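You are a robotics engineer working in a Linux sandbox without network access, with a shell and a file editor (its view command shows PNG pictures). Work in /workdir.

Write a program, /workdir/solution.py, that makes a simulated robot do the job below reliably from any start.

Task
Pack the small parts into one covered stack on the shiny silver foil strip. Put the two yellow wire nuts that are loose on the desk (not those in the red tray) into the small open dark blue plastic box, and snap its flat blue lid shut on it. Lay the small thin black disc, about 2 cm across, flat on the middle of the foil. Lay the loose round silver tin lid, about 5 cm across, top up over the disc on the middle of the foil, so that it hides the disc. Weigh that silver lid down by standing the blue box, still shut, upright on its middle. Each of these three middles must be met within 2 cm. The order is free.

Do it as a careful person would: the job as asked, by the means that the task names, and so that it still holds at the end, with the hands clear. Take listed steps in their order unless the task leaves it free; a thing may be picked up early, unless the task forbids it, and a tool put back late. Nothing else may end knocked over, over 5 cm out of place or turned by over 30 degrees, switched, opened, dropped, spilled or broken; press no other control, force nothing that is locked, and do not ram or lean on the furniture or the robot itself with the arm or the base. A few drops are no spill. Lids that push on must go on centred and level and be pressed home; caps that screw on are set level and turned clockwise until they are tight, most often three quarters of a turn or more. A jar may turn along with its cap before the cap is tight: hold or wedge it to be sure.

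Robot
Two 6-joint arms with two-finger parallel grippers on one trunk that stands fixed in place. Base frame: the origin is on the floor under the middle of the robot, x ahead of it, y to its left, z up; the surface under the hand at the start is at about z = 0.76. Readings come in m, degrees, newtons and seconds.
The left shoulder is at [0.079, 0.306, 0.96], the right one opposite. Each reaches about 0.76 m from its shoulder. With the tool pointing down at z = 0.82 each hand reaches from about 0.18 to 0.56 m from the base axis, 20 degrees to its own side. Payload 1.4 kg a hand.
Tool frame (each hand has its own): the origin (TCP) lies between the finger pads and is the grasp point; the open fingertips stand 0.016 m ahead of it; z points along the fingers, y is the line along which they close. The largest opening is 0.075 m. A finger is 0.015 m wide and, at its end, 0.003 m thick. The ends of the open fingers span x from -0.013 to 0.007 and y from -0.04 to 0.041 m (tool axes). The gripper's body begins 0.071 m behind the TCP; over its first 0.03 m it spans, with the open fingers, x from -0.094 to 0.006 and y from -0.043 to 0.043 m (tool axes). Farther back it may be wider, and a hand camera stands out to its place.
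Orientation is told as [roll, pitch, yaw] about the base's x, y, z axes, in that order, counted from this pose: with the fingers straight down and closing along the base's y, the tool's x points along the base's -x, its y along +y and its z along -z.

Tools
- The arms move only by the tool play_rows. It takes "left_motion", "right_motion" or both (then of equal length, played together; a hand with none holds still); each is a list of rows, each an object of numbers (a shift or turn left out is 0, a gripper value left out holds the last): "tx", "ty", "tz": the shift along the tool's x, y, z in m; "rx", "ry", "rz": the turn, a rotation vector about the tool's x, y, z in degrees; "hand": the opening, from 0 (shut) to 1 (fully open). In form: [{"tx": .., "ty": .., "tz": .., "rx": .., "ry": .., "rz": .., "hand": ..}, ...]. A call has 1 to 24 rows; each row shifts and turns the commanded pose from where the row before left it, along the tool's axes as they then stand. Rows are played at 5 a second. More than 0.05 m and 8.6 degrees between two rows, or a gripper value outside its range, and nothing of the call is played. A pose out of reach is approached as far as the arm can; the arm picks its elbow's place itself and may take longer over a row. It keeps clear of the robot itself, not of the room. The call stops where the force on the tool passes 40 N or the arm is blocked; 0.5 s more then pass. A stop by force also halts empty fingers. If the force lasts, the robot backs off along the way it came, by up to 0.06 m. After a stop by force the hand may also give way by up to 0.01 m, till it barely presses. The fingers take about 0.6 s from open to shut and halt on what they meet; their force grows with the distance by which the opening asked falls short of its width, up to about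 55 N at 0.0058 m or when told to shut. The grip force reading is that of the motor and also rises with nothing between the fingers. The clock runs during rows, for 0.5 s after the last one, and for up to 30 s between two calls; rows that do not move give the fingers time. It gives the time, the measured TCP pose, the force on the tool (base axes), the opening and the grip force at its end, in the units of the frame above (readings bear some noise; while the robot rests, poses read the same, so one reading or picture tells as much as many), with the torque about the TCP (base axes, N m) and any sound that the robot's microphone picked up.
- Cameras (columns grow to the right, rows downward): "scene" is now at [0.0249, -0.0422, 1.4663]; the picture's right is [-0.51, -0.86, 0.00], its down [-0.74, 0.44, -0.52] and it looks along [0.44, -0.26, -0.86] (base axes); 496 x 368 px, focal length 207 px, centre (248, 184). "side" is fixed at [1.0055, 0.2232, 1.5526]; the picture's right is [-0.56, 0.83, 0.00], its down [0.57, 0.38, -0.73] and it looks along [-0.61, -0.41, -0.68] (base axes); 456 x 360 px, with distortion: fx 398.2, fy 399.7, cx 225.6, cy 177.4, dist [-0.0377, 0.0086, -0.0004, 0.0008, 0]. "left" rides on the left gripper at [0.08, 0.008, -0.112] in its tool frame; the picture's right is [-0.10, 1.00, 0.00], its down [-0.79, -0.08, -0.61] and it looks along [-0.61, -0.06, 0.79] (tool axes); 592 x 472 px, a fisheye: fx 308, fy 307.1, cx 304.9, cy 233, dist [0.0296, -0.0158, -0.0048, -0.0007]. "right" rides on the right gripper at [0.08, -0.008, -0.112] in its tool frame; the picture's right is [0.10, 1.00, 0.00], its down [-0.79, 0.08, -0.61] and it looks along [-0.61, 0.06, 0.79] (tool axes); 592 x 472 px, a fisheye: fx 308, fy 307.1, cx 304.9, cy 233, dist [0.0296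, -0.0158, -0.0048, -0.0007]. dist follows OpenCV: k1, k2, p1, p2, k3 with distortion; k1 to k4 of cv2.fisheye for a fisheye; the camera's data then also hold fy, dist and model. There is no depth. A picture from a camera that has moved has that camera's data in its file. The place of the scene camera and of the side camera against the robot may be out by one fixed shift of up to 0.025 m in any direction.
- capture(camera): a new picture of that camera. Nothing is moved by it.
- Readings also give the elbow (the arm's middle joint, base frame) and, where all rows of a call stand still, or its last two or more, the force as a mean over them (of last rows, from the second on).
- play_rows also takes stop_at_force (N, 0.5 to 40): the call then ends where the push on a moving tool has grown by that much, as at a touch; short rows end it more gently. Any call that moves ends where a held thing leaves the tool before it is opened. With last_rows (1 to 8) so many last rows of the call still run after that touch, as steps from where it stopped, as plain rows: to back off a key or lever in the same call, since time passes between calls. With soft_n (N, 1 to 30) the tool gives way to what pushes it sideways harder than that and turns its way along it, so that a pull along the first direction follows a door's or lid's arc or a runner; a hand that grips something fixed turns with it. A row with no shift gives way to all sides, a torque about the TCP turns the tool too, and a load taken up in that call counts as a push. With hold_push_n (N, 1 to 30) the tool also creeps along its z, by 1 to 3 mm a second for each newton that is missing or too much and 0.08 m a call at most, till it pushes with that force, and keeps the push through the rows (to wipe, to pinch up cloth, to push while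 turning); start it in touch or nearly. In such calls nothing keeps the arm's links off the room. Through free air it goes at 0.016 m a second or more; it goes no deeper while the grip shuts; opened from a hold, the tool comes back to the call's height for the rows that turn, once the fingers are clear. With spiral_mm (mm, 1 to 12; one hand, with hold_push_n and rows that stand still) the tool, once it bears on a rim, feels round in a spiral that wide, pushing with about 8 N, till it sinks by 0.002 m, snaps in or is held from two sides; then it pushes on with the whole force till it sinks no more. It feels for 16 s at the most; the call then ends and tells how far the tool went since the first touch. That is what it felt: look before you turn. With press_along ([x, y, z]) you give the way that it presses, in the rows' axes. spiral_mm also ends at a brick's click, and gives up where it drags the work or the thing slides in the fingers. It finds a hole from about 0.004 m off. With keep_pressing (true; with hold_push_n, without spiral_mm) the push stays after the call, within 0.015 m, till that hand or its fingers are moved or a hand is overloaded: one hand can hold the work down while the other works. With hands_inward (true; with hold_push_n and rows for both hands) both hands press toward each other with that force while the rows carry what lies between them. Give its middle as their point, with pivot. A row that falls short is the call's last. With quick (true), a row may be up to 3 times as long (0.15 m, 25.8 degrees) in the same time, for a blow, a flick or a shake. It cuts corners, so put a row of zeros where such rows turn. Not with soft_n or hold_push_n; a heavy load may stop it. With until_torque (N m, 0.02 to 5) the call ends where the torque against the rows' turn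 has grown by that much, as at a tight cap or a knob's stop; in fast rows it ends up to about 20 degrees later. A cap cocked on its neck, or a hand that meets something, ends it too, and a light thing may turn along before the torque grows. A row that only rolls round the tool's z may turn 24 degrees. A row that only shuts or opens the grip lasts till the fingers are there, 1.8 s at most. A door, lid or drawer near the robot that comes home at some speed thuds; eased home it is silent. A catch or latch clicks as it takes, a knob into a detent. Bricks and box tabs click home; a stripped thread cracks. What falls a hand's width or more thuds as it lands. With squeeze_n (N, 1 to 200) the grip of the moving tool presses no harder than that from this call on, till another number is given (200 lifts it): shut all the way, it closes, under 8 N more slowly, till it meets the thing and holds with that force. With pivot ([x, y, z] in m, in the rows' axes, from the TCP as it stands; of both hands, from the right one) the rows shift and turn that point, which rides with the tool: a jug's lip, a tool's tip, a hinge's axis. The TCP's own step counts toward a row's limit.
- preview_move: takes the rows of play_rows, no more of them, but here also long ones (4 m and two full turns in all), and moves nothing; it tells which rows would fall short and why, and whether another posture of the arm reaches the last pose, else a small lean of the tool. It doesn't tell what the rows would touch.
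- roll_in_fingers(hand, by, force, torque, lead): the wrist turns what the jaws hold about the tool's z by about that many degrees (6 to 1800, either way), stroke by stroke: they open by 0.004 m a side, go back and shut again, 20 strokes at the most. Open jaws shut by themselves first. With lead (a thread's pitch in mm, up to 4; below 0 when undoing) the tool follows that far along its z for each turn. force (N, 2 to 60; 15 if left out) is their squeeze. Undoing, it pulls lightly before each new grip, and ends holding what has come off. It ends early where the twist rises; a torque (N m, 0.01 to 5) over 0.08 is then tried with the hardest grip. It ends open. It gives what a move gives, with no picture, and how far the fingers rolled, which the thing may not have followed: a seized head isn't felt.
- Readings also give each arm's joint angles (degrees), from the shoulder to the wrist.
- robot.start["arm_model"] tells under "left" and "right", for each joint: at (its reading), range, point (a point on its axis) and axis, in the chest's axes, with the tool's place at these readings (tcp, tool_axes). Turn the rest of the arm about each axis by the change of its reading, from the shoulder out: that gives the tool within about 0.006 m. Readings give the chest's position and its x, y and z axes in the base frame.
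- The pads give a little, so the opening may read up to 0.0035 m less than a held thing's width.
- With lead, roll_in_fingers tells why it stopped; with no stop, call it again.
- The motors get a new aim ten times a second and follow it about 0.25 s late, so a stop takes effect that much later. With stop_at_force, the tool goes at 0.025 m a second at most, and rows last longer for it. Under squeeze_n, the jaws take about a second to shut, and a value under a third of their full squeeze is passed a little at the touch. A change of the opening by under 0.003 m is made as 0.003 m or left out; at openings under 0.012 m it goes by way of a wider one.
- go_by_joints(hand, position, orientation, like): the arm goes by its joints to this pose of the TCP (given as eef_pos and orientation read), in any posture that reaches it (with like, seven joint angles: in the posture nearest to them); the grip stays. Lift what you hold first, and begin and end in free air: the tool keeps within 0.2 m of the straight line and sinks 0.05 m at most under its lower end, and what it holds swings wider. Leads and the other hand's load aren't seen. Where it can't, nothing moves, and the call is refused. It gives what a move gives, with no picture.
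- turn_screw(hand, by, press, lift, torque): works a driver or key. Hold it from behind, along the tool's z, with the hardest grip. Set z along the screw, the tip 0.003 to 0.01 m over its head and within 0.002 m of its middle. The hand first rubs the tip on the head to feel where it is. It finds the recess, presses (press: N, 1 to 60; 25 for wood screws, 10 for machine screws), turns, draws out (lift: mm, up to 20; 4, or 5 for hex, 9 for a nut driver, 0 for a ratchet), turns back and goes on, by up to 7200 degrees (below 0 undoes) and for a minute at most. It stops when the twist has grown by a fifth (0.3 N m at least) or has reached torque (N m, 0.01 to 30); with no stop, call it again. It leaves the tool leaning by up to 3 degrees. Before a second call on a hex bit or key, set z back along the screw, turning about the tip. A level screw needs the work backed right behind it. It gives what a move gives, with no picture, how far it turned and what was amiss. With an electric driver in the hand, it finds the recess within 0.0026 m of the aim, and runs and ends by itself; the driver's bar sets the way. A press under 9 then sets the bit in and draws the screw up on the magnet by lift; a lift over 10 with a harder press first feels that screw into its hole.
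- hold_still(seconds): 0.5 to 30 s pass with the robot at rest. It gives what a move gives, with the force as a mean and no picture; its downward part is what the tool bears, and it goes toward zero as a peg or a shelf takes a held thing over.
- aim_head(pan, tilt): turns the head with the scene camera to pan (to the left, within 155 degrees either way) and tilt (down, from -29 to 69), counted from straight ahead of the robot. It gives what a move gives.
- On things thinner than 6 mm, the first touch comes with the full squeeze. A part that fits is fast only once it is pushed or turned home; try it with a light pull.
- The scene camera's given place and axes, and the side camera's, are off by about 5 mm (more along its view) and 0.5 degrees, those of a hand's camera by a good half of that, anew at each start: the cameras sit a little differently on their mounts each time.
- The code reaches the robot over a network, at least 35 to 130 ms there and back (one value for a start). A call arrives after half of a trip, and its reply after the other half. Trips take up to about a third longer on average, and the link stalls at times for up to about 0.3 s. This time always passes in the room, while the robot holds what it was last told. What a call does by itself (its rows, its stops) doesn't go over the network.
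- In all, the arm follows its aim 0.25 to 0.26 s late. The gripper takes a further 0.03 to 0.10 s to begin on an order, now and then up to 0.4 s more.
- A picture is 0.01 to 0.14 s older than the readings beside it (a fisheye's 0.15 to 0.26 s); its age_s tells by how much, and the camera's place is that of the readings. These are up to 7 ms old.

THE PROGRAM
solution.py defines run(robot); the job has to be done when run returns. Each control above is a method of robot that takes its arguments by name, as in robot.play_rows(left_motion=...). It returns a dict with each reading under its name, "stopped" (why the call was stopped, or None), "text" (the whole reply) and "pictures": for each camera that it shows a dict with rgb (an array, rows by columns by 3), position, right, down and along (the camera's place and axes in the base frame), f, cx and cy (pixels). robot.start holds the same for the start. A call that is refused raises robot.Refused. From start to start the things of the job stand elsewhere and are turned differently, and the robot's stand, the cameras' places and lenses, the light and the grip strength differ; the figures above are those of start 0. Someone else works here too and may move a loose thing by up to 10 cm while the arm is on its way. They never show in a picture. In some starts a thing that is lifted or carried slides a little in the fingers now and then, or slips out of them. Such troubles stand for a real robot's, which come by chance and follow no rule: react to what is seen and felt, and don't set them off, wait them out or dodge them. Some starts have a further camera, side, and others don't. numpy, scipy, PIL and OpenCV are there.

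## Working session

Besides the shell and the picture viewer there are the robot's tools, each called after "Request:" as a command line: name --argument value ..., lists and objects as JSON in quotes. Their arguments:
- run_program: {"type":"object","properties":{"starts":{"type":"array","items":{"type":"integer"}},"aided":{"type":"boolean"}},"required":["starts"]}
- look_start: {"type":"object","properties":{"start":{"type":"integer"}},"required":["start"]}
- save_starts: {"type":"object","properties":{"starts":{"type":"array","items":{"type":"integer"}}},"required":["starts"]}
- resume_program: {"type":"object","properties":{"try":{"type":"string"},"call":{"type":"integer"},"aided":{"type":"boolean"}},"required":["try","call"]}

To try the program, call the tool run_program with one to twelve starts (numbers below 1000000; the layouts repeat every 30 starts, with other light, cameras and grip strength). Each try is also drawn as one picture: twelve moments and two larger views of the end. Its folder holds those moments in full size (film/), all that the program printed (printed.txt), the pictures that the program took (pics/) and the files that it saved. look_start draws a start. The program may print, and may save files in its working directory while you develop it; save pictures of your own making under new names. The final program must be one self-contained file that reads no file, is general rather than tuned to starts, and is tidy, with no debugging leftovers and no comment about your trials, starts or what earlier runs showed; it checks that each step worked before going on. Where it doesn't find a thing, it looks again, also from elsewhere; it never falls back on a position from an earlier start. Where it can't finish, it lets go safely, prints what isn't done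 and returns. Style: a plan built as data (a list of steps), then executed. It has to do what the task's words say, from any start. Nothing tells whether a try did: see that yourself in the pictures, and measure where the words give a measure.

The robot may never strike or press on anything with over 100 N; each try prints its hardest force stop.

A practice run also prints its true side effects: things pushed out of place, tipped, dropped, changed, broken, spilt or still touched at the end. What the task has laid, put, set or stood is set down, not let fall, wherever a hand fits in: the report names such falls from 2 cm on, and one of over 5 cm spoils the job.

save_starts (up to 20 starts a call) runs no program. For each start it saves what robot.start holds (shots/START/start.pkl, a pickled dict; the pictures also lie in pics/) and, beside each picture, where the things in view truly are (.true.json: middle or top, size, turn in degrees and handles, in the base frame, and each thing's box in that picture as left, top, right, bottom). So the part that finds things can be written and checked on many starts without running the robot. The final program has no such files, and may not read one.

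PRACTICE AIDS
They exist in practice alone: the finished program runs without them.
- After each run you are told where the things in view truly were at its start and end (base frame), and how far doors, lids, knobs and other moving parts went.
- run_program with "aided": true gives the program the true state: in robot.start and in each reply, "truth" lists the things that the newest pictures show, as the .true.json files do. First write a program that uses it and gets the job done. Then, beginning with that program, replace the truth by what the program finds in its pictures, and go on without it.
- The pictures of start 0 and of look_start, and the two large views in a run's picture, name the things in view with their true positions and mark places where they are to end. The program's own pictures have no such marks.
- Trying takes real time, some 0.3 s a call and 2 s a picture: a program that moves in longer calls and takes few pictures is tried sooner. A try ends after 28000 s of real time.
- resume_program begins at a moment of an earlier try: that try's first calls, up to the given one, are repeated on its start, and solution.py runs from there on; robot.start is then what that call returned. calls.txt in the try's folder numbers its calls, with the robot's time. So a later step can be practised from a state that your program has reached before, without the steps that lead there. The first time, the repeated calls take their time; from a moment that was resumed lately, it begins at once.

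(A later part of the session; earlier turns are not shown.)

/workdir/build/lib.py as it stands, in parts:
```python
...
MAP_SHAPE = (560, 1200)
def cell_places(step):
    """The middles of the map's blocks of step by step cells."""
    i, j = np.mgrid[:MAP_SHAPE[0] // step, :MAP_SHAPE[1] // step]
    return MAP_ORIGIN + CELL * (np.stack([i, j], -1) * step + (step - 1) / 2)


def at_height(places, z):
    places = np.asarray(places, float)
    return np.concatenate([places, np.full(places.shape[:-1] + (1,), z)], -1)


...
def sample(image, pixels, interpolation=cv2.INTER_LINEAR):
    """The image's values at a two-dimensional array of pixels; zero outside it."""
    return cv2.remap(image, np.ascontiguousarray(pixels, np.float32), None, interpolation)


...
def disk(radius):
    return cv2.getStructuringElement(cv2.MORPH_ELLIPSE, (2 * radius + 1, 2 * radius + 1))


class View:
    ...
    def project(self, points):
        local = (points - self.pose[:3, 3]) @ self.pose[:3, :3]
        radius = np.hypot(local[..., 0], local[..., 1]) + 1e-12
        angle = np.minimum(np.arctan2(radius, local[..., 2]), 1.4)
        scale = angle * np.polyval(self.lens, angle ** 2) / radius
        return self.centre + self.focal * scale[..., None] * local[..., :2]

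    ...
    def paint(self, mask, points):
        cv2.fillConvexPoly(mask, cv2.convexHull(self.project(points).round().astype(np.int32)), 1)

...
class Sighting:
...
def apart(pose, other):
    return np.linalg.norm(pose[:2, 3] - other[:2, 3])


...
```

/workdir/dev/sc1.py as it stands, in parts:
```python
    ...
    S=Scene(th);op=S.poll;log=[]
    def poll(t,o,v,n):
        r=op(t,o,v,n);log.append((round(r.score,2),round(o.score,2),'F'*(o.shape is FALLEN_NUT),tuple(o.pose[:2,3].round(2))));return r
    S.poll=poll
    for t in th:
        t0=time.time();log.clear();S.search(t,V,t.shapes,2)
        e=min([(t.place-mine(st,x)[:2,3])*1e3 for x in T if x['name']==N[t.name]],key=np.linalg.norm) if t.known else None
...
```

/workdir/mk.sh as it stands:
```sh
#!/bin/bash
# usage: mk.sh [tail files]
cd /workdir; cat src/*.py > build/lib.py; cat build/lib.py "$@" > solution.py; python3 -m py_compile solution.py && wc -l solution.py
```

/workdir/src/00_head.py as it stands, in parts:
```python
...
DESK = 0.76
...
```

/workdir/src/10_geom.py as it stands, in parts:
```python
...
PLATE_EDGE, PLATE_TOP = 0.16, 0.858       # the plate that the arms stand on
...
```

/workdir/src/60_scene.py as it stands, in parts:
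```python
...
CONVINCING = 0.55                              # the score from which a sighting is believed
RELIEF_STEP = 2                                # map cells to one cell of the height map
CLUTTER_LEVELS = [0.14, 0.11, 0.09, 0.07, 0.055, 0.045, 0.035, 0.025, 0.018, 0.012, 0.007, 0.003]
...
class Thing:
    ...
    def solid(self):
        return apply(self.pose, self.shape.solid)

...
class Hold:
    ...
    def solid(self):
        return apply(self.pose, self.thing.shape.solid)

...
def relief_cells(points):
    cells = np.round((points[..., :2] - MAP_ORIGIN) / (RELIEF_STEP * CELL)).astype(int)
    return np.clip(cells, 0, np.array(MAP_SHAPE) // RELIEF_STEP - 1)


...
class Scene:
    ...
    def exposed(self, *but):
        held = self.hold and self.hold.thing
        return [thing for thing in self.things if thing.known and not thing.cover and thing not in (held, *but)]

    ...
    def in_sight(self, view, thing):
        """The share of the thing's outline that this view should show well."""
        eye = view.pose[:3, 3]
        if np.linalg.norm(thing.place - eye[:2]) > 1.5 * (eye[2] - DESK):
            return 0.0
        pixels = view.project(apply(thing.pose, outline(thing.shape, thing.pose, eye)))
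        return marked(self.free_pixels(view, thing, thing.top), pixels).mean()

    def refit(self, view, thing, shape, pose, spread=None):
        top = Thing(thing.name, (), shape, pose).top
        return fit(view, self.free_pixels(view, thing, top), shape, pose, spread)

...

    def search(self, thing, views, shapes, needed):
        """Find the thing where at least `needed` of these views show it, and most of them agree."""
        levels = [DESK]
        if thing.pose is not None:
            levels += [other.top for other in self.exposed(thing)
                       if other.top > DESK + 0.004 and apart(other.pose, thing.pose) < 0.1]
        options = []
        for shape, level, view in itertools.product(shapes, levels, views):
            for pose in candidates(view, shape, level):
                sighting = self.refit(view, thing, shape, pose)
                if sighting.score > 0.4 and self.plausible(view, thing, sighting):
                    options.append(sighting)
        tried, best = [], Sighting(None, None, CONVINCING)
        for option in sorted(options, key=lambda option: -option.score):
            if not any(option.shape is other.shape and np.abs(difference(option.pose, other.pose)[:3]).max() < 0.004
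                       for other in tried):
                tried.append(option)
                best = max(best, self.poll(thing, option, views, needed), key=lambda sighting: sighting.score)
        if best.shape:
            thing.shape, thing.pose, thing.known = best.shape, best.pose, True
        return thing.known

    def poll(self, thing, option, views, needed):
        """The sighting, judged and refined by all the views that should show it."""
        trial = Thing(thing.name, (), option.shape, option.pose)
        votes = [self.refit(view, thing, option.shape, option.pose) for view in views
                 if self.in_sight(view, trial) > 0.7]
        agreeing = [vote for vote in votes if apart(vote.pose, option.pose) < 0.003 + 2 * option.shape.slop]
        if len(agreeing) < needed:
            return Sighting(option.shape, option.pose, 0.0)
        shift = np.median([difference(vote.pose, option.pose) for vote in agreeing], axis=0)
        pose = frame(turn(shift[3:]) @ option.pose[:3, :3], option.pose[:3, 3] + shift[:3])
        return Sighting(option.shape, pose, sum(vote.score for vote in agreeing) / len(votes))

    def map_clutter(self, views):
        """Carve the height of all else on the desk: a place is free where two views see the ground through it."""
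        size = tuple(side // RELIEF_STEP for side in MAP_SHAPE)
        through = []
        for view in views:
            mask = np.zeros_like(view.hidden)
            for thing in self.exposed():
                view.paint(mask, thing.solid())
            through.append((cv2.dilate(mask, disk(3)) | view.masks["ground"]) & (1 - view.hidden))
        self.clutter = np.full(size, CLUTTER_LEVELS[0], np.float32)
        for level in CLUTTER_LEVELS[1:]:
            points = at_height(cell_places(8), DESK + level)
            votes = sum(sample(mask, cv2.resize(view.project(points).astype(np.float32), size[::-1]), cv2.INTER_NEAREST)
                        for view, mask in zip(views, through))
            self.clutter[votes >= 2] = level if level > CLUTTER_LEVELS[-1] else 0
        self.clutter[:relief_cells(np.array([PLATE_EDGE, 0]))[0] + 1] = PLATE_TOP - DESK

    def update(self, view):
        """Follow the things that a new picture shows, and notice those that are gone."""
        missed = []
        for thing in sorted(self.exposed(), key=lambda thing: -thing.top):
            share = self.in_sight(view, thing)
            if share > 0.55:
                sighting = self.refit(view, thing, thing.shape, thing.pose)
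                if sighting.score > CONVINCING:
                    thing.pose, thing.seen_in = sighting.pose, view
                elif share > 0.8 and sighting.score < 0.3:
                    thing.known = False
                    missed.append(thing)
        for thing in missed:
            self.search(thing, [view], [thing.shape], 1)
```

View /workdir/view/a.png

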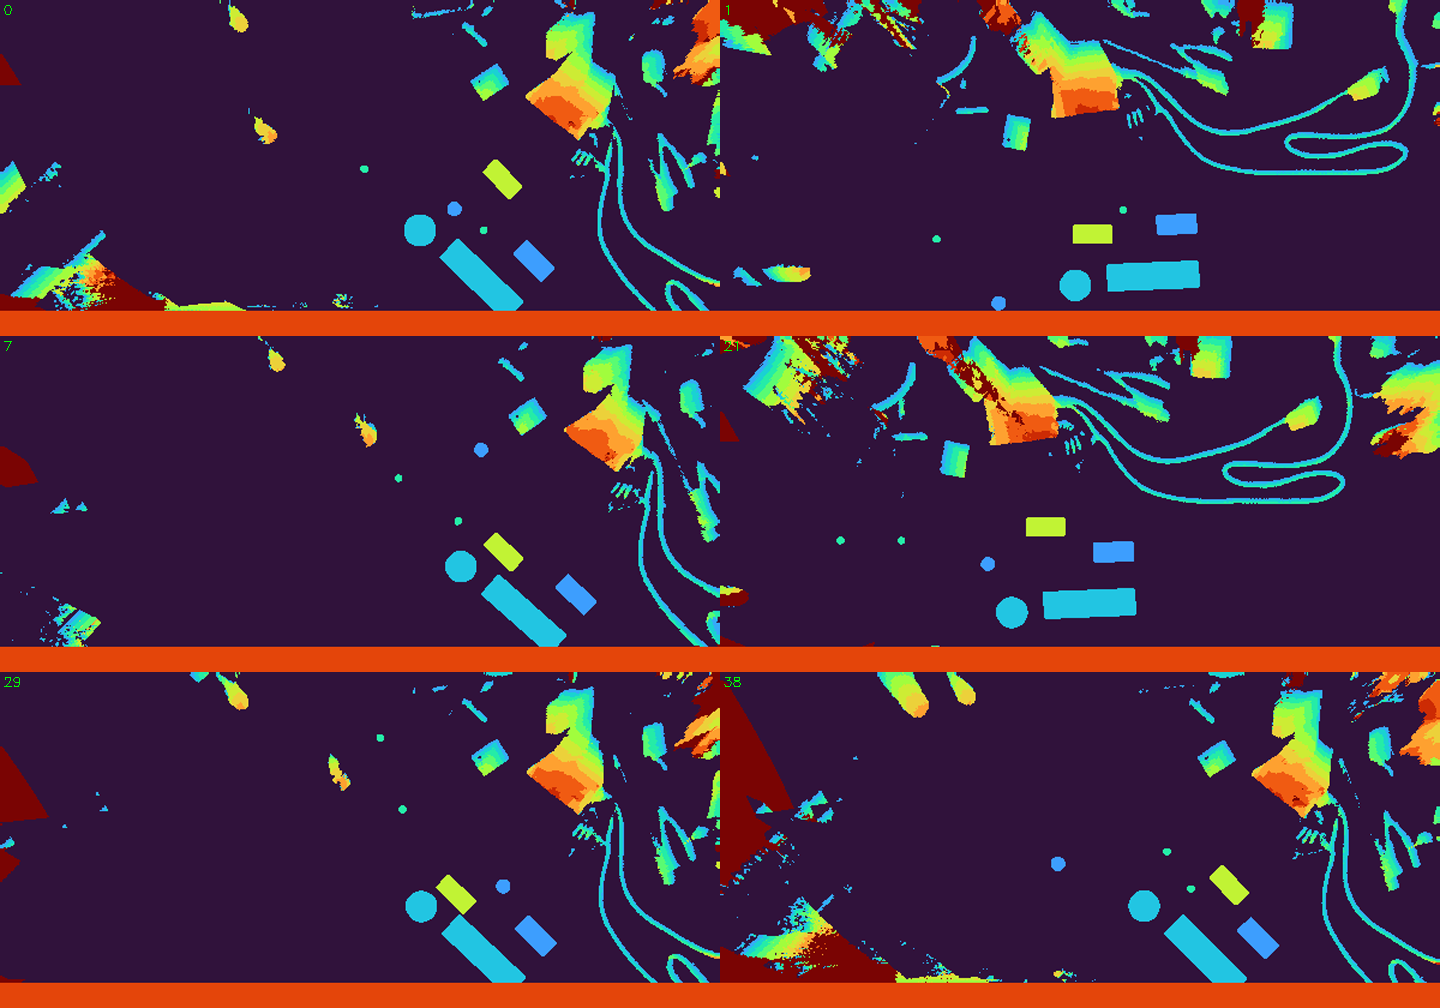

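```bash
cd /workdir; python3 - <<'E'
f='src/60_scene.py'
s=open(f).read()
s=s.replace('''    def search(self, thing, views, shapes, needed):
        """Find the thing where at least `needed` of these views show it, and most of them agree."""
''','''    def best_sighting(self, thing, views, shapes):
        """The place where these views agree best that the thing lies."""
''')
s=s.replace("tried, best = [], Sighting(None, None, CONVINCING)","tried, best = [], Sighting(None, None, 0.0)")
s=s.replace('''                best = max(best, self.poll(thing, option, views, needed), key=lambda sighting: sighting.score)
        if best.shape:
            thing.shape, thing.pose, thing.known = best.shape, best.pose, True
        return thing.known

    def poll(self, thing, option, views, needed):''','''                best = max(best, self.poll(thing, option, views), key=lambda sighting: sighting.score)
        return best

    def search(self, thing, views):
        sighting = self.best_sighting(thing, views, thing.shapes)
        if sighting.score > CONVINCING:
            thing.shape, thing.pose, thing.known = sighting.shape, sighting.pose, True
        return thing.known

    def poll(self, thing, option, views):''')
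s=s.replace("if len(agreeing) < needed:","if len(agreeing) < min(2, len(views)):")
a=s.index('    def map_clutter')
s=s[:a]+'''    def map_clutter(self, views):
        """Carve the height of all else on the desk: a place is free where the ground shows through it."""
        size = tuple(side // RELIEF_STEP for side in MAP_SHAPE)
        ballots = []
        for view in views:
            mask = np.zeros_like(view.hidden)
            for thing in self.exposed():
                view.paint(mask, thing.solid())
            through = cv2.dilate(mask, disk(3)) | view.masks["ground"]
            ballots.append(np.float32(np.where(through, 1, -0.5) * (1 - view.hidden)))
        self.clutter = np.full(size, CLUTTER_LEVELS[0], np.float32)
        for level in CLUTTER_LEVELS[1:]:
            points = at_height(cell_places(8), DESK + level)
            votes = sum(sample(ballot, cv2.resize(view.project(points).astype(np.float32), size[::-1]))
                        for view, ballot in zip(views, ballots))
            self.clutter[votes > 0.9] = level if level > CLUTTER_LEVELS[-1] else 0
        self.clutter[:relief_cells(np.array([PLATE_EDGE, 0]))[0] + 1] = PLATE_TOP - DESK

    def update(self, view):
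        """Follow the things that a new picture shows, and notice those that have moved or are gone."""
        for thing in sorted(self.exposed(), key=lambda thing: -thing.top):
            share = self.in_sight(view, thing)
            if share < 0.55:
                continue
            sighting = self.refit(view, thing, thing.shape, thing.pose)
            if sighting.score < 0.75:
                elsewhere = self.best_sighting(thing, [view], [thing.shape])
                if elsewhere.score > max(sighting.score + 0.1, 0.7) and apart(elsewhere.pose, thing.pose) < 0.13:
                    sighting = elsewhere
            if sighting.score > CONVINCING:
                thing.pose, thing.seen_in = sighting.pose, view
            elif sighting.score < 0.3 and share > 0.8:
                thing.known = False


'''
open(f,'w').write(s)
E
./mk.sh; sed -i 's/def poll(t,o,v,n)/def poll(t,o,v)/; s/op(t,o,v,n)/op(t,o,v)/; s/S.search(t,V,t.shapes,2)/S.search(t,V)/; s/^        print(st,t.name.*$/        pass/' dev/sc1.py;  python3 dev/sc1.py 0 1 29 38
```

```text
1039 solution.py
0.22875547409057617
0.26114392280578613
0.23531699180603027
0.23562979698181152
```

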